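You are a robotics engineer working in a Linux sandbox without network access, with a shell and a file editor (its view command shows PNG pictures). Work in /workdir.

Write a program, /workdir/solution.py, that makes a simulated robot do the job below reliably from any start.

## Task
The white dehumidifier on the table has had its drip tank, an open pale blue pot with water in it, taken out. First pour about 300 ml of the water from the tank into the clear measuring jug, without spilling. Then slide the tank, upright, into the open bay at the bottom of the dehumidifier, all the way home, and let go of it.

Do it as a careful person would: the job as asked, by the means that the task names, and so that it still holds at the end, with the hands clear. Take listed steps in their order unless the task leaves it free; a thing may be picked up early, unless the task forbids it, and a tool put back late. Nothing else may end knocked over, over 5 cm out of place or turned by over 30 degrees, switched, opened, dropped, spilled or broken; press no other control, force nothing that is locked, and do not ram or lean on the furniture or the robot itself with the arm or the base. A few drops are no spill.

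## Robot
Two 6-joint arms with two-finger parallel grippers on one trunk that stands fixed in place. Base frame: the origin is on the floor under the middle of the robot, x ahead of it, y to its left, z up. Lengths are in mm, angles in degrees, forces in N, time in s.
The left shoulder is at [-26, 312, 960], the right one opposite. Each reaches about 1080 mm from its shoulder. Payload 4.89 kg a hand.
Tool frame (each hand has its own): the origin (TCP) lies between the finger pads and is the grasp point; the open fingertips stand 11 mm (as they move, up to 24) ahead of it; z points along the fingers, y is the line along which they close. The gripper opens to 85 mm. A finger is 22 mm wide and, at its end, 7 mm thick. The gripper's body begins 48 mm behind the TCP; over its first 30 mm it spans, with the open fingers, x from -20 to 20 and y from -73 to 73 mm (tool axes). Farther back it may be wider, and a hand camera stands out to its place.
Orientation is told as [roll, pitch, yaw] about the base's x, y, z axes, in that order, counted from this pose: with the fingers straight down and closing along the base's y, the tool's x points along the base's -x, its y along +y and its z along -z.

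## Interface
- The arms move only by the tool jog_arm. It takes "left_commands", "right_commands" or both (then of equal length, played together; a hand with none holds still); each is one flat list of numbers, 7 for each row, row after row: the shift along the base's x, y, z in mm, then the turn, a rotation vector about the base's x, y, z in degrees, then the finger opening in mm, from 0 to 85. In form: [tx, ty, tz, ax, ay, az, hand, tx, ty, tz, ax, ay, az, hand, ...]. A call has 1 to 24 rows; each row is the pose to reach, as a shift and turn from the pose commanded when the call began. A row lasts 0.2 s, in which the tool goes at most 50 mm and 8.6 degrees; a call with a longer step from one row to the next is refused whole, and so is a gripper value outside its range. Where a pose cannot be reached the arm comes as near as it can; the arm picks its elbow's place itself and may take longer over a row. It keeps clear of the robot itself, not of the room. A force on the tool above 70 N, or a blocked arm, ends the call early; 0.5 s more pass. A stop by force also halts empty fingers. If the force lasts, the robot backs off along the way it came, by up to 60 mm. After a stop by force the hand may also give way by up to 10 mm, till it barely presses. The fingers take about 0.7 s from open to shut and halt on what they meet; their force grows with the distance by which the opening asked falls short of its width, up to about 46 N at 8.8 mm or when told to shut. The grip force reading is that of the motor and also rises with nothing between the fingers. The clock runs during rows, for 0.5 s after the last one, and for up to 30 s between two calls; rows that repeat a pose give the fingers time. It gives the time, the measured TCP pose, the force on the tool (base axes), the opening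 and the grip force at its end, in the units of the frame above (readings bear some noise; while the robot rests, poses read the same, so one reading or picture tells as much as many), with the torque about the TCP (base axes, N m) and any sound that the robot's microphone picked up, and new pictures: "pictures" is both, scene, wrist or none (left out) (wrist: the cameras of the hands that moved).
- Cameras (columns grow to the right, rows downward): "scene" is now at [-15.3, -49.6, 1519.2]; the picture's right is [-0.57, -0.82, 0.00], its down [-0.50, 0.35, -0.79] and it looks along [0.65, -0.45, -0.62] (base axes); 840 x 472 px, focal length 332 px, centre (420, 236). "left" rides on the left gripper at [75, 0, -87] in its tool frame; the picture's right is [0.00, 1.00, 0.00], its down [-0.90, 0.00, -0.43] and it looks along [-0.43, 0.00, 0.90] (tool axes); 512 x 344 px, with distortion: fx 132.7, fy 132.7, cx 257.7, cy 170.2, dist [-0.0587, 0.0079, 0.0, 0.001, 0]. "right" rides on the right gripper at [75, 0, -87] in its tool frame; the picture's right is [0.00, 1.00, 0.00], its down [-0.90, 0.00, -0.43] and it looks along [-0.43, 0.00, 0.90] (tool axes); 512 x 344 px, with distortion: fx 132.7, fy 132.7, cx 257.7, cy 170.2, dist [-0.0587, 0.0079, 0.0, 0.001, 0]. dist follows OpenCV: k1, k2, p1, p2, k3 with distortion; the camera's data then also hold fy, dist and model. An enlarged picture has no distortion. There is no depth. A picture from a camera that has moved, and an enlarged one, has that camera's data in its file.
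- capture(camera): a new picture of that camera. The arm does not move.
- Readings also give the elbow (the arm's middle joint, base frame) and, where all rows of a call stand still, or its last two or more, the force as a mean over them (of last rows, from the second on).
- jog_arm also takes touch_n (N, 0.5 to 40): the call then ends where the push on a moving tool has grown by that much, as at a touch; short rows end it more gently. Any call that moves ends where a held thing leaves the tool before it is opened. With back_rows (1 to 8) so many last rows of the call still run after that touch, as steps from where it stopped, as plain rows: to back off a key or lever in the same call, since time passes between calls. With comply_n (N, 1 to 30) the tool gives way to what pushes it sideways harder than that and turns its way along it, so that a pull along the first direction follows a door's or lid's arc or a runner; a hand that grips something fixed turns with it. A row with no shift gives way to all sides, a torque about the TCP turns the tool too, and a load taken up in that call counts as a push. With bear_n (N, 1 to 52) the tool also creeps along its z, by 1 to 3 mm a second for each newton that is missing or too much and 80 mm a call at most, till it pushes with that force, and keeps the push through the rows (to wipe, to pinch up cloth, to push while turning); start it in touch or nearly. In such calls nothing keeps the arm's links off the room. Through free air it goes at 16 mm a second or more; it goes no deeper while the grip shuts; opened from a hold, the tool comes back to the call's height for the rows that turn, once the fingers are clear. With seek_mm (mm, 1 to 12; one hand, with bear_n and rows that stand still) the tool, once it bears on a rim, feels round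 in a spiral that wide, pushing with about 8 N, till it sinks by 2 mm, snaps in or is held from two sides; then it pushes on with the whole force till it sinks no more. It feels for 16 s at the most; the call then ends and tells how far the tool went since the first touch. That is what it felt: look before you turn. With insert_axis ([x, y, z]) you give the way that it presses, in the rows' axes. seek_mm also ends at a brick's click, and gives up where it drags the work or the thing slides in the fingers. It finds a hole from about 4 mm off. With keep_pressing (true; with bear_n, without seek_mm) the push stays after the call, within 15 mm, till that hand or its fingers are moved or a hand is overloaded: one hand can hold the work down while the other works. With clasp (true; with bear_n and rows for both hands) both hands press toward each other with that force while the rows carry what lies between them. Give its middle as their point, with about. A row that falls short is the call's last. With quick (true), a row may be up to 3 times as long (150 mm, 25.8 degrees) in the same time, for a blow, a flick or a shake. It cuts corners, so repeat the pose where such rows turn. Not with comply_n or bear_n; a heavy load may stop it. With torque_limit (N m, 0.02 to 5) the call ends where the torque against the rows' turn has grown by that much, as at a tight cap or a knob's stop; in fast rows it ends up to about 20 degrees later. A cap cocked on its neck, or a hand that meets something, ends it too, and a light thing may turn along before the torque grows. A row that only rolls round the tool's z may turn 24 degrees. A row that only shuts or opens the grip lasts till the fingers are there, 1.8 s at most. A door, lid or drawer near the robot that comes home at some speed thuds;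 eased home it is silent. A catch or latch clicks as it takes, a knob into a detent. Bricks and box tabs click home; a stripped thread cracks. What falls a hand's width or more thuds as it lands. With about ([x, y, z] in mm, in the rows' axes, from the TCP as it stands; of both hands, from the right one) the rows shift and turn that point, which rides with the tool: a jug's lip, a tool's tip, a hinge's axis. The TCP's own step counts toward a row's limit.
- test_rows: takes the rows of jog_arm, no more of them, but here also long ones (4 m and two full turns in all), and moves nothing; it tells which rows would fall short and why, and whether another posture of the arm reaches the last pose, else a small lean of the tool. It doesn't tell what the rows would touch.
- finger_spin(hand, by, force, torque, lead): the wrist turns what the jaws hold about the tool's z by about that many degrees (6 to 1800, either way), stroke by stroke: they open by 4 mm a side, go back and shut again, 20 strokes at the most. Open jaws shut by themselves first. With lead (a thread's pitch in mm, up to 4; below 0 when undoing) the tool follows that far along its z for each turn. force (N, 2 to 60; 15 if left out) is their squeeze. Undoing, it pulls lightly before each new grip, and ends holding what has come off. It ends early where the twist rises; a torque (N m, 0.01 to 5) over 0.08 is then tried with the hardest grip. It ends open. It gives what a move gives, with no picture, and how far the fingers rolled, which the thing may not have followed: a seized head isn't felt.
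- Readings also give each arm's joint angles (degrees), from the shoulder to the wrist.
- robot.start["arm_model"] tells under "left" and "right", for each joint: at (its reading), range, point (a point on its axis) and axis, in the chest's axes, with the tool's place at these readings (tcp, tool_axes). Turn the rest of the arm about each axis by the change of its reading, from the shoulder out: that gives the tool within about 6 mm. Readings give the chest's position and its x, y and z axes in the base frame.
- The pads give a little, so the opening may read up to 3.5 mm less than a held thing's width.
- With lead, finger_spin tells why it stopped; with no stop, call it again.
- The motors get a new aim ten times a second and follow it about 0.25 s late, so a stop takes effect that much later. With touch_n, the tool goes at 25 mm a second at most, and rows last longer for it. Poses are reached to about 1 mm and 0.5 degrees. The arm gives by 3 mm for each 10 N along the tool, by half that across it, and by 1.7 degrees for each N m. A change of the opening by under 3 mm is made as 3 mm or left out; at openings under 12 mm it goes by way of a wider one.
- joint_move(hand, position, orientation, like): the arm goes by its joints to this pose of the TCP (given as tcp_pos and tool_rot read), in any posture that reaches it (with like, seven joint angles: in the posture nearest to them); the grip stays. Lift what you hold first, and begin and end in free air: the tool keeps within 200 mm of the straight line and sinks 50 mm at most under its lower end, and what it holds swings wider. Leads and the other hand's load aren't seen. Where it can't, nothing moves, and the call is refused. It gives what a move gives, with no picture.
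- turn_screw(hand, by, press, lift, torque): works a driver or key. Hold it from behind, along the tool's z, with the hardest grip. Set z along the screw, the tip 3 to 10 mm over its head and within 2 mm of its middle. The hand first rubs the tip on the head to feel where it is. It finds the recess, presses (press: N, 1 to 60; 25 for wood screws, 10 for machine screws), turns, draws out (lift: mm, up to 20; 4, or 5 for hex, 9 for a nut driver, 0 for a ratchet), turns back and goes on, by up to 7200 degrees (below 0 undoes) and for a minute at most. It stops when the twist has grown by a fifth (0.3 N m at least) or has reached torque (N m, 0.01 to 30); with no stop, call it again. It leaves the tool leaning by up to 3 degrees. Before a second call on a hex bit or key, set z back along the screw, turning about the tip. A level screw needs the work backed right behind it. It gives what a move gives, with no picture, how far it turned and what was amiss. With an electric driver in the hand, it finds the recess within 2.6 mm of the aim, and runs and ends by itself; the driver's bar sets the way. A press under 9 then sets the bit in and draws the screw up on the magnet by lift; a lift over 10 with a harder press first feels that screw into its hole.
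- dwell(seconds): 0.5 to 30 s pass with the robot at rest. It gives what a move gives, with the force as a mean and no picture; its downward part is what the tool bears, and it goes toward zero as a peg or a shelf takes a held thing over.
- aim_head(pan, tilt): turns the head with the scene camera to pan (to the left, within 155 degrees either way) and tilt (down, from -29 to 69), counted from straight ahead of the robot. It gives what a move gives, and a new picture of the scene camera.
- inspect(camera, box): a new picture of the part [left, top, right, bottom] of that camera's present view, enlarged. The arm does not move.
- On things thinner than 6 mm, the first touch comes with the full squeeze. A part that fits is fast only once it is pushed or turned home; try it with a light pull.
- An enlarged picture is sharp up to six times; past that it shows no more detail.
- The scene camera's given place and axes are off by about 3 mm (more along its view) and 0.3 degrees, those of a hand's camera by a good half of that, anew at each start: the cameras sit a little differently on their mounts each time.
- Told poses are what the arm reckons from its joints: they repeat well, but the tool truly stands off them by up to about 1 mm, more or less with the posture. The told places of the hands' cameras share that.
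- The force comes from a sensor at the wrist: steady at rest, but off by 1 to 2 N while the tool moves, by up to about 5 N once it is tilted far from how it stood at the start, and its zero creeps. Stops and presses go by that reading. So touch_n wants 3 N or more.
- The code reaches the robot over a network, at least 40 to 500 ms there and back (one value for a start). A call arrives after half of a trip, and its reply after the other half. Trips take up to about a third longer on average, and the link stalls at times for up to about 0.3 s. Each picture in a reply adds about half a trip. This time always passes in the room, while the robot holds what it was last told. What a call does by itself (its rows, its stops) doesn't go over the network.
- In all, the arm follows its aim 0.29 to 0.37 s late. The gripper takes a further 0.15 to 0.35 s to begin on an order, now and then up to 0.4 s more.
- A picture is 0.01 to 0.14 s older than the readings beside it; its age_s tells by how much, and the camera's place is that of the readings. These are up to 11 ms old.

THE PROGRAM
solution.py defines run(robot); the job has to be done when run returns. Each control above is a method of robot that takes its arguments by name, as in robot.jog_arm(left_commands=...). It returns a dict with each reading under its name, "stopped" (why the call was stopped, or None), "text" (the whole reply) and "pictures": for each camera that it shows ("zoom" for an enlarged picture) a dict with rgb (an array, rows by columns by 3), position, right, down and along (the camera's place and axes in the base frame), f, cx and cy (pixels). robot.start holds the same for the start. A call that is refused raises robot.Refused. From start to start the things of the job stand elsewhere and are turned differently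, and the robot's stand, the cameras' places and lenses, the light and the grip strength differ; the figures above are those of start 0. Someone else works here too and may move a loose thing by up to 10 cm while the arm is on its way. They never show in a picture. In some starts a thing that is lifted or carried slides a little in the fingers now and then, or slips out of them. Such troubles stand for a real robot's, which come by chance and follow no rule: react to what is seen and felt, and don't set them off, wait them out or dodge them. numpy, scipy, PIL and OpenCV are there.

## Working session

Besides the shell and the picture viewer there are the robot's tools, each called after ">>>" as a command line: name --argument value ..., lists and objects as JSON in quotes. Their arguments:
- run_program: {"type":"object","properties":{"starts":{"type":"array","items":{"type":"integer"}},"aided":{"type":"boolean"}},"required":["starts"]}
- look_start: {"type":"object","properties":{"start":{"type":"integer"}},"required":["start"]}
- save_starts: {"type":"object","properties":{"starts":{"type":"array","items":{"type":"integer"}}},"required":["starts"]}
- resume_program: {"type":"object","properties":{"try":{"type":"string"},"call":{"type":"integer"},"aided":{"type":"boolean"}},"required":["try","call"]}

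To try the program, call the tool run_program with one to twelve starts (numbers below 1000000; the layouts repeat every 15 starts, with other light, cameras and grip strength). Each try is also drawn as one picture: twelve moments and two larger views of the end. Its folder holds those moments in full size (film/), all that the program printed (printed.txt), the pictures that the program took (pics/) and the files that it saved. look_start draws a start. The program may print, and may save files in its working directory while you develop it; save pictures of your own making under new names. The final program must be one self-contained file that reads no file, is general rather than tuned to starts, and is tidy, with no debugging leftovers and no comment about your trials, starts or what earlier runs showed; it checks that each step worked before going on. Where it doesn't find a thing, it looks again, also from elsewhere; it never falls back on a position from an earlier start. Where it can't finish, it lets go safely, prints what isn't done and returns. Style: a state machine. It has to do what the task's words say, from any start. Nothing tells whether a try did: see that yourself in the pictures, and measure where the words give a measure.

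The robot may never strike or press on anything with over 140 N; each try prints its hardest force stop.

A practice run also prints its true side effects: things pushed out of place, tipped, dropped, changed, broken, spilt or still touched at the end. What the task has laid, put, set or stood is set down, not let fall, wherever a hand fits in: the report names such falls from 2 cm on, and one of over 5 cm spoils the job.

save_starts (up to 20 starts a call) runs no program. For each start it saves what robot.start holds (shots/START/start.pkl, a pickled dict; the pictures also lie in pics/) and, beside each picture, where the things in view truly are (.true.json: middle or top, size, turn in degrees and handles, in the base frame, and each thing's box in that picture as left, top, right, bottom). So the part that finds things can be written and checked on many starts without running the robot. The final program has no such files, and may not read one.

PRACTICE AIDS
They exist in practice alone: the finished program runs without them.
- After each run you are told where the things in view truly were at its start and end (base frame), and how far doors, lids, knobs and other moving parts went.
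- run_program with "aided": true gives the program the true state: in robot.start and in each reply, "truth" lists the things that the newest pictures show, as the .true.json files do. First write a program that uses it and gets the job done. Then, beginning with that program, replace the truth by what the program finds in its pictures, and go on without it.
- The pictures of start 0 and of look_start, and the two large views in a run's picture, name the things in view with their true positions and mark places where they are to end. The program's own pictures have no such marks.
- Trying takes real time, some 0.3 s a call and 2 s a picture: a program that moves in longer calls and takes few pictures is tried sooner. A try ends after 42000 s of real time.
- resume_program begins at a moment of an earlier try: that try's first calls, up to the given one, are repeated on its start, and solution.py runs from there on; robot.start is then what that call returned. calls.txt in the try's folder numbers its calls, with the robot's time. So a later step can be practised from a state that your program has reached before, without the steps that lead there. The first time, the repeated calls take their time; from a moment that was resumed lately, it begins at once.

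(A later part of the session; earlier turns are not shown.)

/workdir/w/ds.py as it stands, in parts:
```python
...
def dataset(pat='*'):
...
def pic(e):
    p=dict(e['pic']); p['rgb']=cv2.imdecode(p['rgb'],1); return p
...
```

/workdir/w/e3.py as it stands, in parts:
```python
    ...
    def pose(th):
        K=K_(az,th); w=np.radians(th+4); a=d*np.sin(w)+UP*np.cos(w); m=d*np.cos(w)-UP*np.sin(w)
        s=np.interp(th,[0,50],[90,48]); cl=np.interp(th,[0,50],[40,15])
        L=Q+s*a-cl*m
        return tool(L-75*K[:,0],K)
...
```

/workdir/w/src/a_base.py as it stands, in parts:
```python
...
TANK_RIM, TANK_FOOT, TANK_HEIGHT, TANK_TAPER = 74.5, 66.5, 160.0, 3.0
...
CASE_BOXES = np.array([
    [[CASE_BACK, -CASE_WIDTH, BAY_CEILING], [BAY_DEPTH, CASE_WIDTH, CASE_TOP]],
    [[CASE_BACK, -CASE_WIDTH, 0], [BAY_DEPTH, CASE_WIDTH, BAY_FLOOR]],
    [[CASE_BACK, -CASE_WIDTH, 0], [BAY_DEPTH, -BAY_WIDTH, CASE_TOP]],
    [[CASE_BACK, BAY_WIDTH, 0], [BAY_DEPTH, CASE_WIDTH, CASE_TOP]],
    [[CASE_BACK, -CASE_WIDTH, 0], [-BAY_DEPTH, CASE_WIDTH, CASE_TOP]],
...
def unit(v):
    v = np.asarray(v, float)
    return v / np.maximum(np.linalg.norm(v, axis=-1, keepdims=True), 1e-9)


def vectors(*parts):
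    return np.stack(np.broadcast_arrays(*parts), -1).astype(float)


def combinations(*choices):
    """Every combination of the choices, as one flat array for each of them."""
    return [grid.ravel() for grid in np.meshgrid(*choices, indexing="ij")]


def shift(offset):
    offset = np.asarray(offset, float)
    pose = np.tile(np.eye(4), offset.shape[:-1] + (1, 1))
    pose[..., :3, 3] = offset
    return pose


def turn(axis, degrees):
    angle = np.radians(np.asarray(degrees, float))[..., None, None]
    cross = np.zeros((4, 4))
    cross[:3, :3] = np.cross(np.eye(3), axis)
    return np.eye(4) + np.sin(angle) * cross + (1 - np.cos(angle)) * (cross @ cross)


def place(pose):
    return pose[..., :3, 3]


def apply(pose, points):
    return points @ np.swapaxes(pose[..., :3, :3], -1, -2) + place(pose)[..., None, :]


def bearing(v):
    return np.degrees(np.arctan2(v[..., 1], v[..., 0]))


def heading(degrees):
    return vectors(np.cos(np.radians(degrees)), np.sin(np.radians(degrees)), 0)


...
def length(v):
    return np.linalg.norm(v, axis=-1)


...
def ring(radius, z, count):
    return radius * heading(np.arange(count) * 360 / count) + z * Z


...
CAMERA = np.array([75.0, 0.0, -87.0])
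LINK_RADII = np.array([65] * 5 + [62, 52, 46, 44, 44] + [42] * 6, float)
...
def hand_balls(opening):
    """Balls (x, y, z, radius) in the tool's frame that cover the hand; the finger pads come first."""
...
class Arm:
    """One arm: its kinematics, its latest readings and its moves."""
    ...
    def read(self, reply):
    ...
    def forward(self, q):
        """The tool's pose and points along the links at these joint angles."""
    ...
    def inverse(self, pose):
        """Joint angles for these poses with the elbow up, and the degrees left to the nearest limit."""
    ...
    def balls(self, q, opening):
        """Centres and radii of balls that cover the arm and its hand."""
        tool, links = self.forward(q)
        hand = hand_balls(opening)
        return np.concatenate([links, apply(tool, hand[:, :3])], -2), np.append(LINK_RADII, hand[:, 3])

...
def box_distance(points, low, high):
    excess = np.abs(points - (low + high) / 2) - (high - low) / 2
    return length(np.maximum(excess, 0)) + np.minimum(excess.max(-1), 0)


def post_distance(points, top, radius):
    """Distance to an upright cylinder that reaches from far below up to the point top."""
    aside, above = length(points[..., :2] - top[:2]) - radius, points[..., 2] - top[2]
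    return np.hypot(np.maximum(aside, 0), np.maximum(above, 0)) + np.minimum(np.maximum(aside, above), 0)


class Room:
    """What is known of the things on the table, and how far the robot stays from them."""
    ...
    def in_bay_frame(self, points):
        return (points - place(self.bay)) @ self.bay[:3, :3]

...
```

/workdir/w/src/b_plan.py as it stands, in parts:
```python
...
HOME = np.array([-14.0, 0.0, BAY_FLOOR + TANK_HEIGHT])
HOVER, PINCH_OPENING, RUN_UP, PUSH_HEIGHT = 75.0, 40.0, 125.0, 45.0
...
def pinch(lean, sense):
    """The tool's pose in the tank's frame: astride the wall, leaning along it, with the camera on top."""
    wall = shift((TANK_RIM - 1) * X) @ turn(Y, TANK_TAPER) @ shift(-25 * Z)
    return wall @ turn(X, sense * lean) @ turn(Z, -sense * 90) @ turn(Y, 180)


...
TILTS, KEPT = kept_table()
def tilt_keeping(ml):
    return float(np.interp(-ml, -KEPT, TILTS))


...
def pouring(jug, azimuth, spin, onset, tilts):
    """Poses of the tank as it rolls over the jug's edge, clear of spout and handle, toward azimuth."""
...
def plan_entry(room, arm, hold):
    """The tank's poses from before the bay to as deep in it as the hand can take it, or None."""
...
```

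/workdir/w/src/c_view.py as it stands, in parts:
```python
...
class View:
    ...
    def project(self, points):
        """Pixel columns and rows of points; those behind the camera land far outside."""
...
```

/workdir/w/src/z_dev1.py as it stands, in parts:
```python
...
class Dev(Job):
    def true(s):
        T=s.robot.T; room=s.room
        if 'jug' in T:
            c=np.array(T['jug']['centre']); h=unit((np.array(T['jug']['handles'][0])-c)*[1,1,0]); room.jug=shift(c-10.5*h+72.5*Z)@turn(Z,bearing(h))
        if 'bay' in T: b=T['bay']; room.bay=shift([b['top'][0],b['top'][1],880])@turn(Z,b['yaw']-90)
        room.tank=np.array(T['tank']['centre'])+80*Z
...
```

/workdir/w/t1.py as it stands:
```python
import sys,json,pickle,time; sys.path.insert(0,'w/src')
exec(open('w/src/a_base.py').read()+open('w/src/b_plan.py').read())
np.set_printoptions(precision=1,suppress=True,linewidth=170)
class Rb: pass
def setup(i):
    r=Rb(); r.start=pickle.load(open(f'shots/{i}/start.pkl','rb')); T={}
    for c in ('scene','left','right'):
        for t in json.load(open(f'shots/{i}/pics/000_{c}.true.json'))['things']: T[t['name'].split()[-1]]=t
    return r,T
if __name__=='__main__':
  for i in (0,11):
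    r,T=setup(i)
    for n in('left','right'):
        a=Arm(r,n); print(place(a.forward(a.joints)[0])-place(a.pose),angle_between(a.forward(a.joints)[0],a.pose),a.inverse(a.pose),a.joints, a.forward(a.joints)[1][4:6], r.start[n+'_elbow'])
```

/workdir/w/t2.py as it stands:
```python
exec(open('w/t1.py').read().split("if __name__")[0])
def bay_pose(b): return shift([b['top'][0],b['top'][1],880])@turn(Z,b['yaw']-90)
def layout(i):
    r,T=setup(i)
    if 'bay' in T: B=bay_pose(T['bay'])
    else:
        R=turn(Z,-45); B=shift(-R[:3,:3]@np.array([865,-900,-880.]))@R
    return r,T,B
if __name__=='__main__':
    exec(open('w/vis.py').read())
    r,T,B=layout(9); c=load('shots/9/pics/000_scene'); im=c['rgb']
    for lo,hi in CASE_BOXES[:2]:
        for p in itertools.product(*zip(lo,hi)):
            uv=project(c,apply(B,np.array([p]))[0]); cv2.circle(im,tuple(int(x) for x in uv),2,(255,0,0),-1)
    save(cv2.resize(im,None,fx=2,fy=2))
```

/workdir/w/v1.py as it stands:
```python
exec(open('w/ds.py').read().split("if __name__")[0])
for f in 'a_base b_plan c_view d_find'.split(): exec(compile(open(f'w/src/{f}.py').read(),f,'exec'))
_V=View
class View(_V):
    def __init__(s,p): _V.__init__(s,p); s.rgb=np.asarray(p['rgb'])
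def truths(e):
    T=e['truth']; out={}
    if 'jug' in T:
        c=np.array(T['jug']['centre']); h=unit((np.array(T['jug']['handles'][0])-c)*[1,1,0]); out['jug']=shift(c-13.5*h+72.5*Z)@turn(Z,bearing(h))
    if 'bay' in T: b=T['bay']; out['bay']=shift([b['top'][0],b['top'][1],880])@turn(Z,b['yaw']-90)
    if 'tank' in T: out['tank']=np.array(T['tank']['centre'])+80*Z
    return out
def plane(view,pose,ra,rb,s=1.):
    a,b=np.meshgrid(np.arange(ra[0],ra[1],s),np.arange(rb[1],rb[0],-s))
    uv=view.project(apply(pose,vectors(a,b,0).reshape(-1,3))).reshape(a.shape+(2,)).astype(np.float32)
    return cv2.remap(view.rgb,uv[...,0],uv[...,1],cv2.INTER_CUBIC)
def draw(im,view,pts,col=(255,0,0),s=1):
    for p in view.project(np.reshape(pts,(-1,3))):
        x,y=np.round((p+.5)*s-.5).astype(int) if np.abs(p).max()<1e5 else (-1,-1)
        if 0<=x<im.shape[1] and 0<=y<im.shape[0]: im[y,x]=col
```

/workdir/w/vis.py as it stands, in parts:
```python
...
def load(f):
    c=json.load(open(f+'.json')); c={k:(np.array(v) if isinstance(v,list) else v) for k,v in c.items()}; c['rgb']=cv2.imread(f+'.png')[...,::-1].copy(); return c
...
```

```bash
cd /workdir; ls -lt w/*.py | head -30; cat w/fake.py; cat w/lay.py | head -30; cat w/t5.py | head -60
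```

```text
-rw-r--r-- 1 agent agent 1582 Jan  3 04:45 w/l6.py
-rw-r--r-- 1 agent agent  608 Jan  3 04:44 w/l5.py
-rw-r--r-- 1 agent agent 1447 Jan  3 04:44 w/l4.py
-rw-r--r-- 1 agent agent 1193 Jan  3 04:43 w/l3.py
-rw-r--r-- 1 agent agent  405 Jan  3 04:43 w/l2.py
-rw-r--r-- 1 agent agent  447 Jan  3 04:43 w/l1.py
-rw-r--r-- 1 agent agent  291 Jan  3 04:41 w/t.py
-rw-r--r-- 1 agent agent  334 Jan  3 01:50 w/ed.py
-rw-r--r-- 1 agent agent 1396 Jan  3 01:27 w/p1.py
-rw-r--r-- 1 agent agent 1144 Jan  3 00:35 w/v1.py
-rw-r--r-- 1 agent agent 1610 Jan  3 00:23 w/ds.py
-rw-r--r-- 1 agent agent  668 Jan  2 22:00 w/t5.py
-rw-r--r-- 1 agent agent 3093 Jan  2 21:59 w/fake.py
-rw-r--r-- 1 agent agent 1342 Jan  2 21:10 w/t3.py
-rw-r--r-- 1 agent agent  391 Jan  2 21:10 w/t4.py
-rw-r--r-- 1 agent agent  733 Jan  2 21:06 w/t1.py
-rw-r--r-- 1 agent agent  661 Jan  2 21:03 w/t2.py
-rw-r--r-- 1 agent agent 1642 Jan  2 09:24 w/e5.py
-rw-r--r-- 1 agent agent 6266 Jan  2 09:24 w/lib.py
-rw-r--r-- 1 agent agent 1389 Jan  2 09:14 w/e4.py
-rw-r--r-- 1 agent agent 2054 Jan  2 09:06 w/e3.py
-rw-r--r-- 1 agent agent  851 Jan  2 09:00 w/e2.py
-rw-r--r-- 1 agent agent 1310 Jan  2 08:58 w/vis.py
-rw-r--r-- 1 agent agent  465 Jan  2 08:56 w/e1.py
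-rw-r--r-- 1 agent agent  686 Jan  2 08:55 w/sheet.py
-rw-r--r-- 1 agent agent  602 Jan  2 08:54 w/k0.py
-rw-r--r-- 1 agent agent  967 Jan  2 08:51 w/lay.py
"""kinematic stand-in robot, to shake out planning bugs without the simulator"""
import sys,pickle,json,numpy as np
exec(open('w/t2.py').read().split("if __name__=='__main__':\n    exec")[0])
class Fake:
    class Refused(Exception): pass
    def __init__(s,i):
        r,T,B=layout(i); s.start=dict(r.start); s.B=B; T['bay']=dict(name='x bay',top=list(place(B)+30*Z),yaw=float(bearing(B[:3,1]))); s.T=T
        s.start['truth']=[dict(t) for t in T.values()]; s.arms={n:Arm(r,n) for n in('left','right')}; s.t=0; s.held=None; s.water=500.; s.tank=shift(np.array(T['tank']['centre'])+80*Z)
    def reply(s):
        r={'time':round(s.t,1),'stopped':None}; s.T['tank']['centre']=list(apply(s.tank,-80*Z[None])[0]); s.T['tank']['tilt']=round(float(tilt_of(s.tank)))
        for n,a in s.arms.items():
            r[n+'_tcp_pos']=list(place(a.pose)); r[n+'_tool_rot']=list(Rotation.from_matrix(a.pose[:3,:3]@np.diag([-1.,1,-1])).as_euler('xyz',degrees=True))
            r[n+'_joint angles']=list(np.insert(a.inverse(a.pose)[0],2,0)); r[n+'_opening']=a.opening; r[n+'_force']=[0,0,-(1.2+s.water*.00981)*(s.held is not None)]
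        r['truth']=[dict(t) for t in s.T.values()]; return r
    def flow(s,dt):
        e=max(0,s.water-np.interp(tilt_of(s.tank),TILTS,KEPT)); s.water-=e-e/(1+.0034*dt*e); s.t+=dt
    def jog_arm(s,pictures=None,touch_n=None,**kw):
        (k,v),=kw.items(); a=s.arms[k.split('_')[0]]; v=np.reshape(v,(-1,7)); assert len(v)<=24; p0=a.pose.copy(); stop=None
        for row in v:
            P=shift(place(p0)+row[:3]); P[:3,:3]=Rotation.from_rotvec(row[3:6],degrees=True).as_matrix()@p0[:3,:3]
            assert length(place(P)-place(a.pose))<50 and angle_between(P,a.pose)<8.6
            assert a.inverse(P)[1]>-4,a.inverse(P)
            a.pose=P
            if row[6]==0 and s.held is None: s.held=np.linalg.inv(P)@s.tank
            if row[6]>0: s.held=None
            a.opening=6.5 if row[6]==0 else row[6]
            if s.held is not None: s.tank=P@s.held
            s.flow(.2)
            l=(place(s.tank)-place(s.B))@s.B[:3,:3]; m=(place(P)-place(s.B))@s.B[:3,:3]
            if touch_n and s.held is not None and l[0]<85 and l[2]<189: stop='touch'; break
            if touch_n and a.opening==85 and m[0]<52: s.tank=s.B@shift([-10,0,190]); stop='touch'; break
        s.flow(.8); r=s.reply(); r['stopped']=stop; return r
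    def dwell(s,seconds): s.flow(seconds); return s.reply()
    def capture(s,camera): return {'pictures':{camera:s.start['pictures'][camera]},'truth':s.reply()['truth']}
    def inspect(s,camera,box): return {'pictures':{'zoom':s.start['pictures'][camera]},'truth':s.reply()['truth']}
if __name__=='__main__':
    import io,contextlib,os,runpy
    sol=runpy.run_path('solution.py'); robots=[(i,Fake(int(i))) for i in sys.argv[1:]]; os.chdir('/tmp')
    for i,f in robots:
        o=io.StringIO(); t0=time.time()
        with contextlib.redirect_stdout(o): sol['run'](f)
        L=o.getvalue().split('\n'); print(i,round(f.t),round(f.water),round(time.time()-t0),[l for l in L if l and not l.startswith(('  ','call')) or 'plan' in l])
import json,glob,numpy as np,pickle
for i in sorted(int(p.split('/')[1]) for p in glob.glob('shots/*')):
    T={}
    for c in ('scene','left','right'):
        for t in json.load(open(f'shots/{i}/pics/000_{c}.true.json'))['things']: T[t['name']]=t
    s=pickle.load(open(f'shots/{i}/start.pkl','rb'))
    if 'dehumidifier bay' not in T: print(i,T.keys(),T['dehumidifier tank']['centre'],T['measuring jug']['centre'],'head pan, tilt' in s); continue
    b=T['dehumidifier bay']; a=np.radians(b['yaw']); o=np.array(b['top'][:2])
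    v=np.array([np.cos(a),np.sin(a)]); u=np.array([np.sin(a),-np.cos(a)])
    f=lambda p:(round((np.array(p[:2])-o)@u),round((np.array(p[:2])-o)@v))
    print(i,i%15,b['yaw'],'robot',f([0,0]),'tank',f(T['dehumidifier tank']['centre']),'jug',f(T['measuring jug']['centre']),T['measuring jug']['yaw']-b['yaw'],T['dehumidifier tank']['size'],T['measuring jug']['size'],'head' if 'head pan, tilt' in s else s['pictures']['scene']['position'])
exec(open('w/t3.py').read().split("if __name__=='__main__':\n  print([")[0])
for i,az in((3,157.5),(13,52.5)):
    room,arm=world(i); H=pinch(28,1)
    a=pouring(room.jug,az,-165,[0],63)[0]; b=shift(125*room.bay[:3,0]+33*Z)@plan_entry(room,arm,H)
    print(room.in_bay_frame(place(a)),room.in_bay_frame(place(b)),bearing(a[:3,0]),bearing(b[:3,0]),room.in_bay_frame(place(room.jug)),room.in_bay_frame(arm.pan))
    for k in(-360,0,360):
        t=np.linspace(0,1,12); P=shift(place(a)+t[:,None]*(place(b)-place(a)))@turn(Z,bearing(a[:3,0])+t*(k+bearing(b[:3,0])-bearing(a[:3,0])))@H
        q,s=arm.inverse(P); print(k,room.clearance(arm,q,0,hold=H),s,q[:,5],sep='\n')
```

```bash
cd /workdir; grep -E '^ *(18[89]|19[0-7])\b' runs/020_start126/calls.txt | cut -c1-420; grep -E '^(18[89]|19[0-7]) ' runs/020_start126/log.txt; grep -E 'find_bay' runs/020_start126/log.txt | grep err; cat w/t2.py w/t3.py
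```

```text
188 539.9 s capture
189 545.0 s jog_arm
190 545.3 s capture
191 546.9 s jog_arm
192 553.0 s jog_arm
193 554.8 s jog_arm
194 556.5 s jog_arm
195 559.9 s jog_arm
196 561.3 s dwell
197 565.4 s jog_arm
188 pick capture t=None real=2.5 None None
189 enter_bay jog_arm t=545.0 real=10.1 None [-0.5, -0.6, -4.2]
190 enter_bay capture t=None real=1.9 None None
191 enter_bay jog_arm t=546.9 real=3.5 None [0.0, -0.6, -3.9]
192 enter_bay jog_arm t=553.0 real=12.4 None [-0.1, -0.8, -4.3]
193 enter_bay jog_arm t=554.8 real=4.0 stopped in row 5 (right hand): the force on the to [-0.3, -1.1, -2.3]
194 enter_bay jog_arm t=556.5 real=5.1 None [0.6, -1.6, -3.8]
195 enter_bay jog_arm t=559.9 real=13.0 stopped in row 9 (right hand): the force on the to [-6.2, 0.3, -11.9]
196 recover dwell t=561.3 real=5.1 None [-2.1, 2.5, -9.7]
197 find_tank jog_arm t=565.4 real=10.4 None [2.3, 1.3, -5.7]
c11 t21 find_bay fc.6 err [-1.3  1.7  1.1] -0.0
c171 t504 find_bay fc.58 err [-2.8 -2.5 -5.5] 0.0
exec(open('w/t1.py').read().split("if __name__")[0])
def bay_pose(b): return shift([b['top'][0],b['top'][1],880])@turn(Z,b['yaw']-90)
def layout(i):
    r,T=setup(i)
    if 'bay' in T: B=bay_pose(T['bay'])
    else:
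        R=turn(Z,-45); B=shift(-R[:3,:3]@np.array([865,-900,-880.]))@R
    return r,T,B
if __name__=='__main__':
    exec(open('w/vis.py').read())
    r,T,B=layout(9); c=load('shots/9/pics/000_scene'); im=c['rgb']
    for lo,hi in CASE_BOXES[:2]:
        for p in itertools.product(*zip(lo,hi)):
            uv=project(c,apply(B,np.array([p]))[0]); cv2.circle(im,tuple(int(x) for x in uv),2,(255,0,0),-1)
    save(cv2.resize(im,None,fx=2,fy=2))
exec(open('w/t2.py').read().split("if __name__=='__main__':\n    exec")[0])
def park(a):
    a.joints=np.array([-40,-25,80,110,90,0.]); a.pose=a.forward(a.joints)[0]
def world(i):
    r,T,B=layout(i); arms=[Arm(r,'left'),Arm(r,'right')]; room=Room(arms)
    room.bay=B; room.tank=np.array(T['tank']['centre'])+80*Z; room.jug=shift(np.array(T['jug']['centre'])+73*Z)
    arm=min(arms,key=lambda a:length(a.pan-room.tank)); [park(a) for a in arms]
    return room,arm
if __name__=='__main__':
  print([(t,round(k)) for t,k in zip(TILTS[::3],KEPT[::3])])
  for i in range(15):
    room,arm=world(i); t0=time.time(); tank=room.tank
    s=f'{i:2} {arm.name[0]} |'
    for lean in (25,30):
        H=pinch(lean,1); room.tank=tank
        a=plan_pinch(room,arm,H); b=plan_pour(room,arm,H,500); c=plan_entry(room,arm,H)
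        s+=f' {lean} pick {a is not None:d} pour {b and np.array(b)} '
        if c is not None:
            l=np.linalg.inv(room.bay)@c; s+=f'entry {place(l)[:2]} {bearing(l[:3,0]):.0f} m {room.margin(arm,(c@H)[None,None],0,hold=H,low=True)[0,0]:.0f}'
            room.tank=place(c)-7*Z; p=plan_push(room,arm)
            if p is not None:
                l=np.linalg.inv(room.bay)@p[0]; s+=f' push h{bearing(l[:3,2]):.0f} p{np.degrees(np.arcsin(-l[2,2])):.0f} up{l[2,0]>0:d}'
        s+='|'
    print(s,round(time.time()-t0,1))
```

```bash
cd /workdir; cat > w/t.py <<'E'
exec(open('w/v1.py').read())
d=dataset('020_126')['020_126']
for e in d[-6:]:
    T=truths(e); print(e['n'],e['tag'],e['truth']['bay'], e['truth']['tank'])
e=[e for e in d if e['n']==190][0]; T=truths(e)
class R: start=pickle.load(open('shots/6/start.pkl','rb'))
arms=[Arm(R,'left'),Arm(R,'right')]
for a in arms: a.joints,a.opening,a.pose=e['joints'][a.name]
arm=[a for a in arms if a.name==e['arm']][0]; room=Room(arms); room.tank,room.jug,room.bay=e['room']; hold=e['hold']
path=plan_entry(room,arm,hold); L=np.linalg.inv(room.bay); print(place(L@path),bearing((L@path[-1])[:3,0]))
P=path[-1]@hold; P=shift(-7*Z)@P
back=shift(22*Z)@P@shift(-35*Z); out=shift(50*room.bay[:3,0]+10*Z)@back
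print(place(L@P),place(L@back),place(L@out))
for B in (room.bay,T['bay']):
  for t in np.linspace(0,2,11):
    Q=P.copy(); Q[:3,3]=[np.interp(t,[0,1,2],[a[i,3] for a in (P,back,out)]) for i in range(3)]
    q=arm.inverse(Q)[0]; pts,rad=arm.balls(q,40); loc=apply(np.linalg.inv(B),pts)
    dist=np.array([box_distance(loc,lo,hi)-rad for lo,hi in CASE_BOXES]); i,j=np.unravel_index(dist.argmin(),dist.shape); print(round(t,1),round(dist.min(),1),i,j-len(LINK_RADII),end=' | ')
  print()
print(hand_balls(40))
E
python3 w/t.py | cut -c1-420; ls runs/020_start126/film
```

```text
173 find_tank {'name': 'dehumidifier bay', 'top': [930.0, -272.0, 910.0], 'size': [300.0, 170.0], 'yaw': -45.0} {'name': 'dehumidifier tank', 'centre': [718.0, -403.0, 960.0], 'size': [150.0, 146.0, 160.0], 'yaw': 72.0, 'tilt': 0, 'foot_top_z': [880.0, 1040.0]}
180 pick {'name': 'dehumidifier bay', 'top': [930.0, -272.0, 910.0], 'size': [300.0, 170.0], 'yaw': -45.0} {'name': 'dehumidifier tank', 'centre': [718.0, -403.0, 960.0], 'size': [150.0, 146.0, 160.0], 'yaw': 72.0, 'tilt': 0, 'foot_top_z': [880.0, 1040.0]}
188 pick {'name': 'dehumidifier bay', 'top': [930.0, -272.0, 910.0], 'size': [300.0, 170.0], 'yaw': -45.0} {'name': 'dehumidifier tank', 'centre': [716.0, -402.0, 1030.0], 'size': [150.0, 146.0, 160.0], 'yaw': 72.0, 'tilt': 3, 'foot_top_z': [946.0, 1113.0]}
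190 enter_bay {'name': 'dehumidifier bay', 'top': [930.0, -272.0, 910.0], 'size': [300.0, 170.0], 'yaw': -45.0} {'name': 'dehumidifier tank', 'centre': [798.0, -402.0, 1029.0], 'size': [150.0, 146.0, 160.0], 'yaw': 113.0, 'tilt': 3, 'foot_top_z': [945.0, 1112.0]}
198 find_tank {'name': 'dehumidifier bay', 'top': [911.0, -272.0, 910.0], 'size': [300.0, 170.0], 'yaw': -50.0} {'name': 'dehumidifier tank', 'centre': [861.0, -319.0, 990.0], 'size': [150.0, 146.0, 160.0], 'yaw': 105.0, 'tilt': 0, 'foot_top_z': [910.0, 1070.0]}
204 find_tank {'name': 'dehumidifier bay', 'top': [911.0, -272.0, 910.0], 'size': [300.0, 170.0], 'yaw': -50.0} {'name': 'dehumidifier tank', 'centre': [931.0, -270.0, 990.0], 'size': [150.0, 146.0, 160.0], 'yaw': 107.0, 'tilt': 0, 'foot_top_z': [910.0, 1070.0]}
[[188.   0. 230.]
 [188.   0. 208.]
 [118.   0. 208.]
 [ 88.   0. 197.]
 [ 63.   0. 197.]] 20.999999999999996
[130.4  25.9 165. ] [137.8  11.1 217.9] [187.8  11.1 227.9]
0.0 6.9 0 10 | 0.2 0.2 0 10 | 0.4 -2.2 0 10 | 0.6 -1.2 0 9 | 0.8 -1.8 0 9 | 1.0 -1.6 5 11 | 1.2 2.7 5 10 | 1.4 8.8 5 10 | 1.6 16.8 5 10 | 1.8 25.7 5 10 | 2.0 35.1 5 10 | 
0.0 7.8 0 11 | 0.2 2.1 0 10 | 0.4 -3.5 0 10 | 0.6 -3.5 0 10 | 0.8 -4.2 0 9 | 1.0 -3.2 5 11 | 1.2 5.8 5 10 | 1.4 10.1 5 10 | 1.6 16.8 5 10 | 1.8 24.9 5 10 | 2.0 33.6 5 10 | 
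[[   0.    24.     7.4   11. ]
 [   0.   -24.     7.4   11. ]
 [   0.    24.    -8.6   11. ]
 [   0.   -24.    -8.6   11. ]
 [   0.    32.   -28.    14. ]
 [   0.    46.4  -48.    20. ]
 [   0.    48.2  -68.    20. ]
 [   0.    38.   -90.    20. ]
 [   0.   -32.   -28.    14. ]
 [   0.   -46.4  -48.    20. ]
 [   0.   -48.2  -68.    20. ]
 [   0.   -38.   -90.    20. ]
 [   0.     0.   -85.    39. ]
 [   0.     0.  -110.    39. ]
 [   0.     0.  -135.    39. ]
 [   0.     0.  -165.    39. ]
 [   0.     0.  -200.    39. ]
 [   0.     0.  -260.    45. ]
 [  79.     0.   -97.    25. ]
 [  50.     0.  -105.    20. ]
 [ -38.     0.   -97.    25. ]]
00_0s.png
01_34s.png
02_60s.png
03_91s.png
04_118s.png
05_156s.png
06_189s.png
07_244s.png
08_305s.png
09_381s.png
10_476s.png
11_582s.png
```

```bash
cd /workdir; cat > w/wd.py <<'E'
import json,pickle,time,glob
for f in 'a_base b_plan'.split(): exec(compile(open(f'w/src/{f}.py').read(),f,'exec'))
np.set_printoptions(precision=1,suppress=True,linewidth=200)
def layout(i):
    class R: start=pickle.load(open(f'shots/{i}/start.pkl','rb'))
    T={}
    for c in ('scene','left','right'):
        for t in json.load(open(f'shots/{i}/pics/000_{c}.true.json'))['things']: T[{'dehumidifier tank':'tank','measuring jug':'jug','dehumidifier bay':'bay'}.get(t['name'],t['name'])]=t
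    if 'bay' in T: b=T['bay']; B=shift([b['top'][0],b['top'][1],880])@turn(Z,b['yaw']-90)
    else: Q=turn(Z,-45); B=shift(-Q[:3,:3]@np.array([865,-900,-880.]))@Q
    c=np.array(T['jug']['centre']); h=unit((np.array(T['jug']['handles'][0])-c)*[1,1,0])
    return R,np.array(T['tank']['centre'])+80*Z,c-13.5*h+72.5*Z,B
def world(i):
    R,tank,jug,B=layout(i); arms=[Arm(R,'left'),Arm(R,'right')]; room=Room(arms); room.bay,room.tank,room.jug=B,tank,jug
    for a in arms: a.joints=np.array([-40,-22,65,75,90,0.]); a.pose=a.forward(a.joints)[0]
    return room,min(arms,key=lambda a:length(a.pan-room.tank))
E
cat > w/t.py <<'E'
exec(open('w/wd.py').read())
def entry(room,arm,hold,op,rad,up):
    depth, aside, spin = combinations(np.arange(45, 80, 3.0), np.arange(-60, 61, 15.0), np.arange(-90, 91, 3.0))
    run_up = shift([[RUN_UP, 0, 18], [55, 0, 18], [25, 0, 7], [0, 0, 7]])
    end=room.bay@shift(vectors(depth, aside, HOME[2])) @ turn(Z, spin)
    paths = room.bay @ run_up @ (shift(vectors(depth, aside, HOME[2])) @ turn(Z, spin))[:, None]
    margin = room.margin(arm, paths @ hold, 0, hold=hold, low=True).min(1)
    back=end[:,None]@shift(np.outer([0,1,1,1],rad*X))@hold@shift(np.outer([0,0.2,.6,1],-up/hold[2,2]*-Z))
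    m2=room.margin(arm,back,op,low=True,ignore=('tank',)).min(1)
    margin=np.minimum(margin,m2)
    cost = depth + 0.15 * np.abs(aside) - 1.2 * np.minimum(margin, 10)
    b = np.argmin(np.where(margin > 5, cost, np.inf))
    return '%2.0f %3.0f %3.0f m%4.1f'%(depth[b],aside[b],spin[b],margin[b])
for i in range(15):
    room,arm=world(i); s=[]
    for lean in (28,22,35):
        for sense in (1,-1): s.append(entry(room,arm,pinch(lean,sense),24,5,55))
    print(i,arm.name[0],room.in_bay_frame(arm.pan)[:2],' | '.join(s))
E
python3 w/t.py
```

```text
0 r [ 919.9 -509.8] 63   0  24 m 5.8 | 45 -60 -90 m-56.4 | 72   0  24 m 6.0 | 45 -60 -90 m-56.6 | 54   0  30 m 5.9 | 78 -60 -39 m 5.7
1 r [ 869.7 -560. ] 63   0  24 m 5.8 | 45 -60 -90 m-56.4 | 72   0  24 m 6.0 | 45 -60 -90 m-56.6 | 57   0  27 m 6.3 | 78 -60 -39 m 5.7
2 r [ 919.9 -509.8] 63   0  24 m 5.8 | 45 -60 -90 m-56.4 | 72   0  24 m 6.0 | 45 -60 -90 m-56.6 | 54   0  30 m 5.9 | 78 -60 -39 m 5.7
3 r [ 819.5 -610.2] 63   0  24 m 5.8 | 45 -60 -90 m-56.4 | 72   0  21 m 5.5 | 45 -60 -90 m-56.6 | 57   0  24 m 5.3 | 45 -60 -90 m-56.3
4 r [ 719.8 -510.5] 66   0  21 m 6.4 | 66   0 -18 m 5.8 | 72   0  21 m 5.5 | 72   0 -18 m 7.0 | 60   0  21 m 7.0 | 63   0 -21 m 5.4
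5 r [ 919.9 -509.8] 63   0  24 m 5.8 | 45 -60 -90 m-56.4 | 72   0  24 m 6.0 | 45 -60 -90 m-56.6 | 54   0  30 m 5.9 | 78 -60 -39 m 5.7
6 r [ 719.8 -510.5] 66   0  21 m 6.4 | 66   0 -18 m 5.8 | 72   0  21 m 5.5 | 72   0 -18 m 7.0 | 60   0  21 m 7.0 | 63   0 -21 m 5.4
7 r [ 919.9 -509.8] 63   0  24 m 5.8 | 45 -60 -90 m-56.4 | 72   0  24 m 6.0 | 45 -60 -90 m-56.6 | 54   0  30 m 5.9 | 78 -60 -39 m 5.7
8 r [ 869.7 -510.5] 63   0  24 m 5.8 | 78 -60 -30 m 6.4 | 72   0  24 m 6.0 | 45 -60 -90 m-56.6 | 54   0  30 m 5.9 | 72 -45 -33 m 5.1
9 l [ 610.4 -560.6] 63   0  24 m 5.8 | 75 -15 -27 m 6.5 | 72   0  24 m 6.0 | 72 -60 -21 m 5.1 | 54   0  30 m 5.9 | 72   0 -30 m 7.0
10 r [ 820.2 -510.5] 63   0  24 m 5.8 | 78   0 -30 m 6.4 | 72   0  24 m 6.0 | 75 -30 -21 m 6.5 | 57   0  27 m 6.3 | 72   0 -33 m 5.3
11 l [ 445. -790.] 72   0  12 m 5.2 | 45 -60 -90 m-56.4 | 78 -15  12 m 5.9 | 45 -60 -90 m-56.6 | 60 -15  15 m 5.1 | 45 -60 -90 m-56.3
12 r [ 919.9 -509.8] 63   0  24 m 5.8 | 45 -60 -90 m-56.4 | 72   0  24 m 6.0 | 45 -60 -90 m-56.6 | 54   0  30 m 5.9 | 78 -60 -39 m 5.7
13 r [ 555. -430.] 75   0   9 m 5.4 | 66   0 -18 m 5.8 | 45 -60 -90 m-84.6 | 72   0 -18 m 7.0 | 66   0  39 m 5.0 | 63   0 -18 m 7.0
14 r [ 719.8 -510.5] 66   0  21 m 6.4 | 66   0 -18 m 5.8 | 72   0  21 m 5.5 | 72   0 -18 m 7.0 | 60   0  21 m 7.0 | 63   0 -21 m 5.4
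```

```bash
cd /workdir; cat > w/t.py <<'E'
exec(open('w/wd.py').read())
def entry(room,arm,hold,op,beta,up):
    depth, aside, spin = combinations(np.arange(45, 80, 3.0), np.arange(-60, 61, 15.0), np.arange(-90, 91, 3.0))
    run_up = shift([[RUN_UP, 0, 18], [55, 0, 18], [25, 0, 7], [0, 0, 7]])
    end=room.bay@shift(vectors(depth, aside, HOME[2])) @ turn(Z, spin)
    paths = room.bay @ run_up @ (shift(vectors(depth, aside, HOME[2])) @ turn(Z, spin))[:, None]
    m1 = room.margin(arm, paths @ hold, 0, hold=hold, low=True).min(1)
    back=end[:,None]@shift(TANK_RIM*X)@turn(Y,np.array([0,1,1,1])*beta)@shift(-TANK_RIM*X)@hold@shift(np.outer([0,0,.5,1],-up*Z))
    m2=room.margin(arm,back,op,low=True,ignore=('tank',)).min(1)
    margin=np.minimum(m1,m2)
    cost = depth + 0.15 * np.abs(aside) - 1.5 * np.minimum(margin, 11)
    b = np.argmin(np.where((margin > 5)&(depth<70), cost, np.inf))
    return '%2.0f %3.0f %3.0f m%4.1f %4.1f'%(depth[b],aside[b],spin[b],m1[b],m2[b]) if margin[b]>5 else '-'*21
for i in (0,1,3,4,8,9,10,11,13):
    room,arm=world(i); s=[]
    for lean,op,beta in ((28,30,12),(28,40,15),(32,30,12)):
        for sense in (1,-1): s.append(entry(room,arm,pinch(lean,sense),op,beta,62))
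    print('%2d'%i,arm.name[0],' | '.join(s))
E
python3 w/t.py
```

```text
 0 r 63   0  30 m 7.0  9.0 | --------------------- | 63   0  30 m 7.0  8.5 | --------------------- | 57   0  30 m 5.5  7.1 | ---------------------
 1 r 63   0  27 m 6.5  8.8 | --------------------- | 63   0  27 m 6.5  8.0 | --------------------- | 60   0  27 m 7.0  8.9 | ---------------------
 3 r 63   0  24 m 5.9  8.3 | --------------------- | 63   0  24 m 5.9  7.5 | --------------------- | 60   0  24 m 6.4  8.2 | ---------------------
 4 r 63   0  21 m 5.2  7.7 | 66   0 -18 m 5.8  7.7 | 63   0  21 m 5.2  6.9 | 66   0 -18 m 5.8  7.7 | 60   0  21 m 5.6  7.4 | 63   0 -18 m 5.3  7.0
 8 r 63   0  30 m 7.0  9.0 | --------------------- | 63   0  30 m 7.0  8.5 | --------------------- | 57   0  30 m 5.5  7.1 | 69 -60 -24 m 6.1  8.4
 9 l 63   0  30 m 7.0  9.0 | --------------------- | 63   0  30 m 7.0  8.5 | --------------------- | 57   0  30 m 5.5  7.1 | 69 -60 -24 m 6.8  7.5
10 r 63   0  27 m 6.5  8.8 | 66 -30 -18 m 5.8  7.7 | 63   0  27 m 6.5  8.0 | 66 -30 -18 m 5.8  7.7 | 60   0  27 m 7.0  8.9 | 69 -15 -24 m 6.8  8.4
11 l 69   0  12 m 7.0  9.2 | --------------------- | 69   0  12 m 7.0  8.3 | --------------------- | 66   0  12 m 7.0  9.1 | ---------------------
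13 r 69   0   9 m 6.2  8.3 | 66   0 -18 m 5.8  7.7 | 69   0   9 m 6.2  7.5 | 66   0 -18 m 5.8  7.7 | 66   0   9 m 5.9  7.1 | 63   0 -18 m 5.3  7.0
```

```bash
cd /workdir; cat > w/t.py <<'E'
exec(open('w/v1.py').read())
d=dataset('020_125')['020_125']
e=[e for e in d if e['tag']=='measure' and e['cam']!='zoom'][1]; v=View(pic(e)); P=e['joints'][e['arm']][2]
im=cv2.resize(v.rgb,None,fx=2,fy=2,interpolation=cv2.INTER_CUBIC)
# where a jug would show with a straight hold: tool frame, camera 285 over the table
for r,col in ((200,(255,0,0)),(260,(0,200,0))):
  for a in range(0,360,15):
    for h,rad in ((20,4),(145,2)):
        p=np.array([75,0,-87])+r*heading(a)+(285-h)*Z; uv=(v.project(apply(P,p[None]))[0]*2).astype(int)
        cv2.circle(im,tuple(uv.tolist()),rad,col,-1)
        if h==20 and r==260: cv2.putText(im,str(a),tuple(uv.tolist()),0,.4,(0,0,255),1)
cv2.imwrite('w/a.png',im[...,::-1])
E
python3 w/t.py
```

```text
(no output)
```

View /workdir/w/a.png

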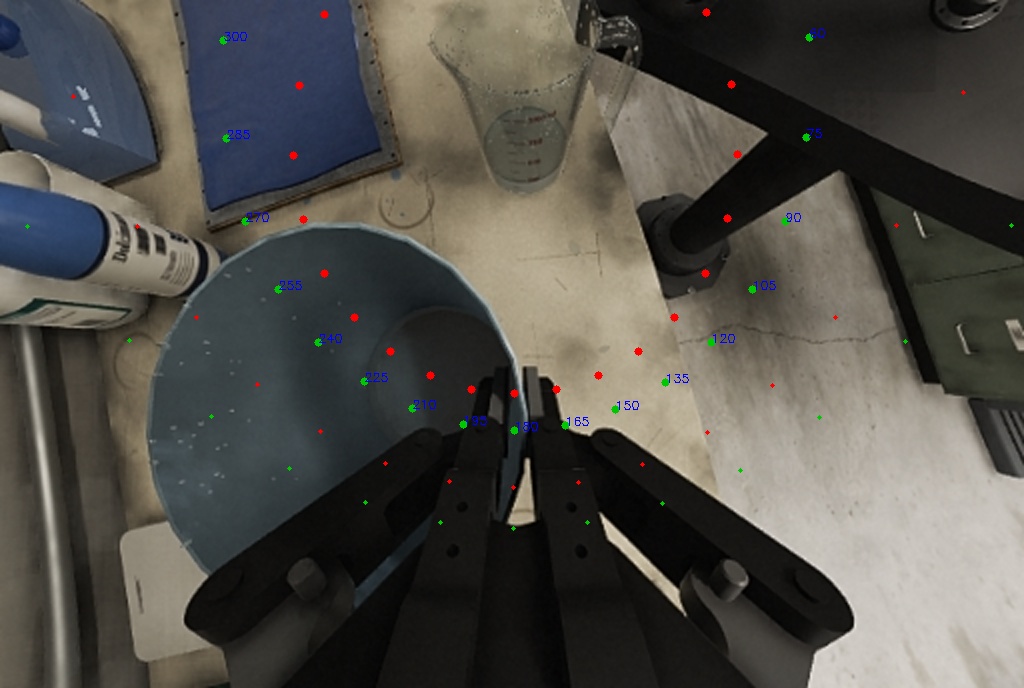

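```bash
cd /workdir; cat > w/t.py <<'E'
exec(open('w/wd.py').read())
def pinch0(sense,depth=32):
    wall = shift((TANK_RIM - 1) * X) @ turn(Y, TANK_TAPER) @ shift(-depth * Z)
    return wall @ turn(Z, -sense * 90) @ turn(Y, 180)
for i in range(15):
    room,arm=world(i); s=[]
    for sense in (1,-1):
        hold=pinch0(sense)
        poses = shift(room.tank) @ turn(Z, np.arange(0, 360, 5.0)) @ hold
        paths = shift(np.outer([HOVER + 50, HOVER, 0], Z)) @ poses[:, None]
        mp = room.margin(arm, paths, PINCH_OPENING, ignore=("tank",)).min(1)
        t=f'pick {(mp>10).sum():2} {mp.max():3.0f}'
        for water in (390,590):
          for asd in ([0],[-15,15],[-30,30]):
            azimuth, aside = combinations(np.arange(0, 360, 7.5), asd); spin=aside-180
            tilts = np.linspace(0, min(TILTS[-1], tilt_keeping(water - 300) + 8), 10)
            paths = pouring(room.jug, azimuth[:, None], spin[:, None], tilt_keeping(water), tilts)
            m = room.margin(arm, paths @ hold, 0, hold=hold, ignore=("jug",)).min(1)
            t+=f' {(m>10).sum():2}/{max(m.max(),-9):2.0f}'
          t+=' ;'
        s.append(t)
    print('%2d'%i,arm.name[0],room.in_bay_frame(room.jug)[:2],' | '.join(s))
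E
python3 w/t.py
```

```text
 0 r [ 652.4 -169.5] pick  0 -1000 12/31 25/31 23/31 ; 15/31 28/31 28/31 ; | pick  0 -1000 14/31 29/31 27/31 ; 17/31 32/31 32/31 ;
 1 r [ 778.8 -152. ] pick 68  53 17/31 34/31 32/31 ; 19/31 38/31 37/31 ; | pick 67  53 14/31 29/31 29/31 ; 16/31 33/31 34/31 ;
 2 r [ 627.6 -146.8] pick 27  53 13/31 26/31 27/31 ; 15/31 30/31 31/31 ; | pick 28  53 16/31 31/31 31/31 ; 18/31 34/31 35/31 ;
 3 r [ 454.7 -206.3] pick 26  53 12/31 27/31 27/31 ; 15/31 29/31 33/31 ; | pick 26  53 15/31 32/31 30/31 ; 19/31 37/31 40/31 ;
 4 r [ 728.3 -210.9] pick 43  53 11/29 22/30 17/29 ; 13/29 26/31 25/29 ; | pick 40  53  3/17  6/17  2/13 ;  5/24 10/28  9/26 ;
 5 r [ 609.5 -155.7] pick 29  53 13/31 26/31 26/31 ; 14/31 30/31 32/31 ; | pick 28  53 15/31 31/31 29/31 ; 16/31 35/31 35/31 ;
 6 r [ 728.4 -154.1] pick 48  53 13/29 27/29 24/29 ; 20/31 40/31 38/31 ; | pick 52  53  6/25 14/25 13/21 ; 13/31 27/31 27/31 ;
 7 r [ 685.9 -182.2] pick  0   2 13/31 26/31 24/29 ; 15/31 29/31 28/31 ; | pick  0   2 14/31 28/31 26/29 ; 16/31 31/31 30/31 ;
 8 r [ 573.8 -201.7] pick 44  53 11/31 22/31 21/31 ; 13/31 26/31 26/31 ; | pick 43  53 14/31 28/31 27/31 ; 16/31 32/31 32/31 ;
 9 l [ 495.  -231.5] pick 57  53  3/26  8/23  8/24 ; 10/29 22/31 24/31 ; | pick 56  53 12/30 25/31 24/31 ; 19/31 39/31 40/31 ;
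10 r [ 737.  -139.6] pick 38  53 14/30 28/30 26/28 ; 19/31 38/31 38/31 ; | pick 38  53 10/30 22/30 21/27 ; 15/31 32/31 33/31 ;
11 l [ 707.6 -124.1] pick 30  53  0/-9  1/11  3/17 ;  0/ 1  2/14  5/17 ; | pick 28  53  2/17  3/17  3/17 ;  3/17  5/17  6/17 ;
12 r [ 676.1 -201.3] pick  0 -1000 13/30 25/30 19/29 ; 15/31 29/31 28/31 ; | pick  0 -1000 14/30 26/30 20/29 ; 15/31 30/31 29/31 ;
13 r [ 393.2 -159.1] pick 43  53  7/17 11/19 10/19 ; 10/28 18/28 17/31 ; | pick 48  53  5/22  9/22  7/22 ;  8/28 16/28 14/31 ;
14 r [ 539.5 -212.1] pick 31  53  9/25 17/24 13/21 ; 16/31 28/31 26/31 ; | pick 30  53  7/25 12/24 10/21 ; 14/31 23/31 23/31 ;
```

```bash
cd /workdir; cat > w/t.py <<'E'
exec(open('w/wd.py').read())
def pinch0(lean,sense,depth=32):
    wall = shift((TANK_RIM - 1) * X) @ turn(Y, TANK_TAPER) @ shift(-depth * Z)
    return wall @ turn(X, sense * lean)@ turn(Z, -sense * 90) @ turn(Y, 180)
for i in (0,7,12,2,3,5,11,14):
    room,arm=world(i); s=[]
    for top in (125,85):
      for lean in (0,3,6,9,12):
        hold=pinch0(lean,1)
        poses = shift(room.tank) @ turn(Z, np.arange(0, 360, 5.0)) @ hold
        paths = shift(np.outer([top, HOVER, 0], Z)) @ poses[:, None]
        mp = room.margin(arm, paths, PINCH_OPENING, ignore=("tank",)).min(1)
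        s.append(f'{(mp>10).sum():2}/{max(mp.max(),-9):2.0f}')
      s.append('|')
    print('%2d'%i,arm.name[0],room.in_bay_frame(room.tank)[:2],round(length((room.tank-arm.pan)[:2])),' '.join(s))
E
python3 w/t.py
```

```text
 0 r [198.7  65.8] 923  0/-9  0/-9  0/-9  0/-9  0/ 2 |  0/-1  0/ 6  5/17 10/28 13/39 |
 7 r [262.3 105.4] 900  0/ 2  0/ 8  7/19 10/30 13/40 | 15/40 15/42 17/47 17/53 16/54 |
12 r [234.1  96.9] 916  0/-9  0/-9  0/-9  0/-9  6/20 |  6/19  8/22 10/29 13/37 14/46 |
 2 r [287.1  38.2] 837 27/53 25/53 23/53 24/53 24/54 | 30/53 29/53 29/53 29/53 29/54 |
 3 r [352.8  95.5] 846 26/53 24/53 22/53 23/53 24/54 | 29/53 28/53 28/53 28/53 28/54 |
 5 r [225.6 -64.3] 825 29/53 27/53 27/53 27/53 28/54 | 32/53 32/53 33/53 33/53 32/54 |
11 l [355.  34.] 829 30/53 29/53 27/53 26/53 25/54 | 34/53 32/53 31/53 29/53 28/54 |
14 r [205.1  56.6] 766 31/53 33/53 32/53 31/53 31/54 | 35/53 35/53 33/53 31/53 31/54 |
```

```bash
cd /workdir; cat > w/t.py <<'E'
exec(open('w/v1.py').read())
def pinch0(lean,sense,depth=32):
    wall = shift((TANK_RIM - 1) * X) @ turn(Y, TANK_TAPER) @ shift(-depth * Z)
    return wall @ turn(X, sense * lean)@ turn(Z, -sense * 90) @ turn(Y, 180)
s=pickle.load(open('shots/0/start.pkl','rb'))
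class R: start=s
arm=Arm(R,'right'); v=View(s['pictures']['right'])
asides=np.arange(30,231,10)
print('     ',' '.join('%4d'%a for a in asides))
for lean in (0,9,18,28):
  hold=pinch0(lean,1,32-lean/4); print('lean',lean,'cam',apply(hold,CAMERA[None])[0])
  side=np.sign(apply(hold,CAMERA[None])[0,1])
  for away in (220,250,280,310):
    out=[]
    for aside in asides:
        jug=away*heading(180-side*aside)+(145-230)*Z
        pts=np.vstack([ring(59,0,12),ring(50,-145,12),ring(52,-100,12)])+jug
        eye=apply(hold,CAMERA[None])[0]; seg=eye+np.linspace(0,1,30)[:,None,None]*(pts-eye)
        occ=np.where(seg[...,2]>-160,post_distance(seg,np.zeros(3),74),99).min(0)
        uv=v.project(apply(arm.pose@np.linalg.inv(hold),pts)); c,r=(uv-v.centre).T
        m=np.minimum.reduce([uv[:,0],uv[:,1],512-uv[:,0],344-uv[:,1],10+0.62*np.maximum(0,abs(c)-22)-r,occ])
        el=np.degrees(np.arctan2((eye-jug)[2]+100,length((eye-jug)[:2])))
        out.append('%2.0f%s'%(el,'++' if m.min()>8 else '+ ' if m[12:].min()>8 else '  ') if m[12:].min()>8 else '   .')
    print('%4d '%away,' '.join(out))
print([ (j['range']) for j in s['arm_model']['right']['joints']] if 'joints' in s['arm_model']['right'] else s['arm_model']['right'])
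E
python3 w/t.py
```

```text
        30   40   50   60   70   80   90  100  110  120  130  140  150  160  170  180  190  200  210  220  230
lean 0 cam [76.4 75.  54.9]
 220     .    .    .    .    .    .    .    .    .    .    . 65+  64+  61++ 59++ 56++ 53+     .    .    .    .
 250     .    .    .    .    .    .    .    .    .    .    .    . 58+  56+  54++ 52++ 49+     .    .    .    .
 280     .    .    .    .    .    .    .    .    .    .    .    . 53+  52+  50+  48++ 46+     .    .    .    .
 310     .    .    .    .    .    .    .    .    .    .    .    .    . 48+  46+  44+  42++    .    .    .    .
lean 9 cam [77.1 60.5 67.8]
 220     .    .    . 48+     .    .    .    .    . 62+  64+  64+  64++ 63++ 61++ 58+     .    .    .    .    .
 250     .    . 43+     .    .    .    .    .    .    . 58+  59+  59+  58++ 56++ 54++    .    .    .    .    .
 280     .    .    .    .    .    .    .    .    .    .    . 54+  54+  53+  52++ 50++ 48+     .    .    .    .
 310     .    .    .    .    .    .    .    .    .    .    .    . 50+  49+  48+  46++ 45+     .    .    .    .
lean 18 cam [77.6 44.4 78.3]
 220     .    .    .    .    . 52+  54+  56+  58+  60+  62+  63++ 64++ 63++ 62++ 60+     .    .    .    .    .
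 250     .    .    .    . 46+  48+  50+  52+  54+  56+  57+  58+  59++ 58++ 57++ 56++    .    .    .    .    .
 280     .    .    . 42+  43+     .    .    .    . 52+  53+  54+  54++ 54++ 53++ 52++    .    .    .    .    .
 310     .    .    . 39+     .    .    .    .    .    . 49+  50+  50+  50++ 49++ 48++    .    .    .    .    .
lean 28 cam [78.1 25.4 86.9]
 220     .    .    .    .    .    . 52++ 54++ 56++ 58++ 60++ 62++ 63++ 63++ 63++    .    .    .    .    .    .
 250     .    .    .    .    . 47+  49+  51+  52+  54+  56++ 57++ 58++ 58++ 58++    .    .    .    .    .    .
 280     .    .    .    . 43+  44+  46+  47+  49+  50+  52+  53++ 54++ 54++ 54++ 53++    .    .    .    .    .
 310     .    .    .    . 40+  41+  43+  44+  45+  47+  48+  49++ 50++ 50++ 50++ 49++    .    .    .    .    .
{'at': [-0.89, -19.27, 0.0, 83.47, 64.31, 90.06, -0.97], 'range': [[-170.0, 170.0], [-95.0, 112.0], [0.0, 0.0], [2.0, 164.0], [-66.0, 273.0], [-170.0, 170.0], [-175.0, 175.0]], 'point': [[60.0, -420.0, 0.0], [62.1, -282.0, 0.0], [62.1, -282.0, 0.0], [-80.1, -410.8, 401.2], [272.7, -416.3, 571.8], [274.7, -289.3, 571.8], [374.9, -291.0, 472.0]], 'axis': [[0.0, 0.0, 1.0], [0.0155, 0.9999, 0.0], [0.0, 0.0, 0.0], [0.0155, 0.9999, 0.0], [-0.0155, -0.9999, 0.0], [-0.9999, 0.0155, -0.0019], [0.0019, -0.001, -1.0]], 'slides': [False, False, False, False, False, False, False], 'tcp': [375.2, -291.1, 329.9], 'tool_axes': [[-1.0, -0.0014, -0.0019], [-0.0014, 1.0, -0.001], [0.0019, -0.001, -1.0]]}
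```

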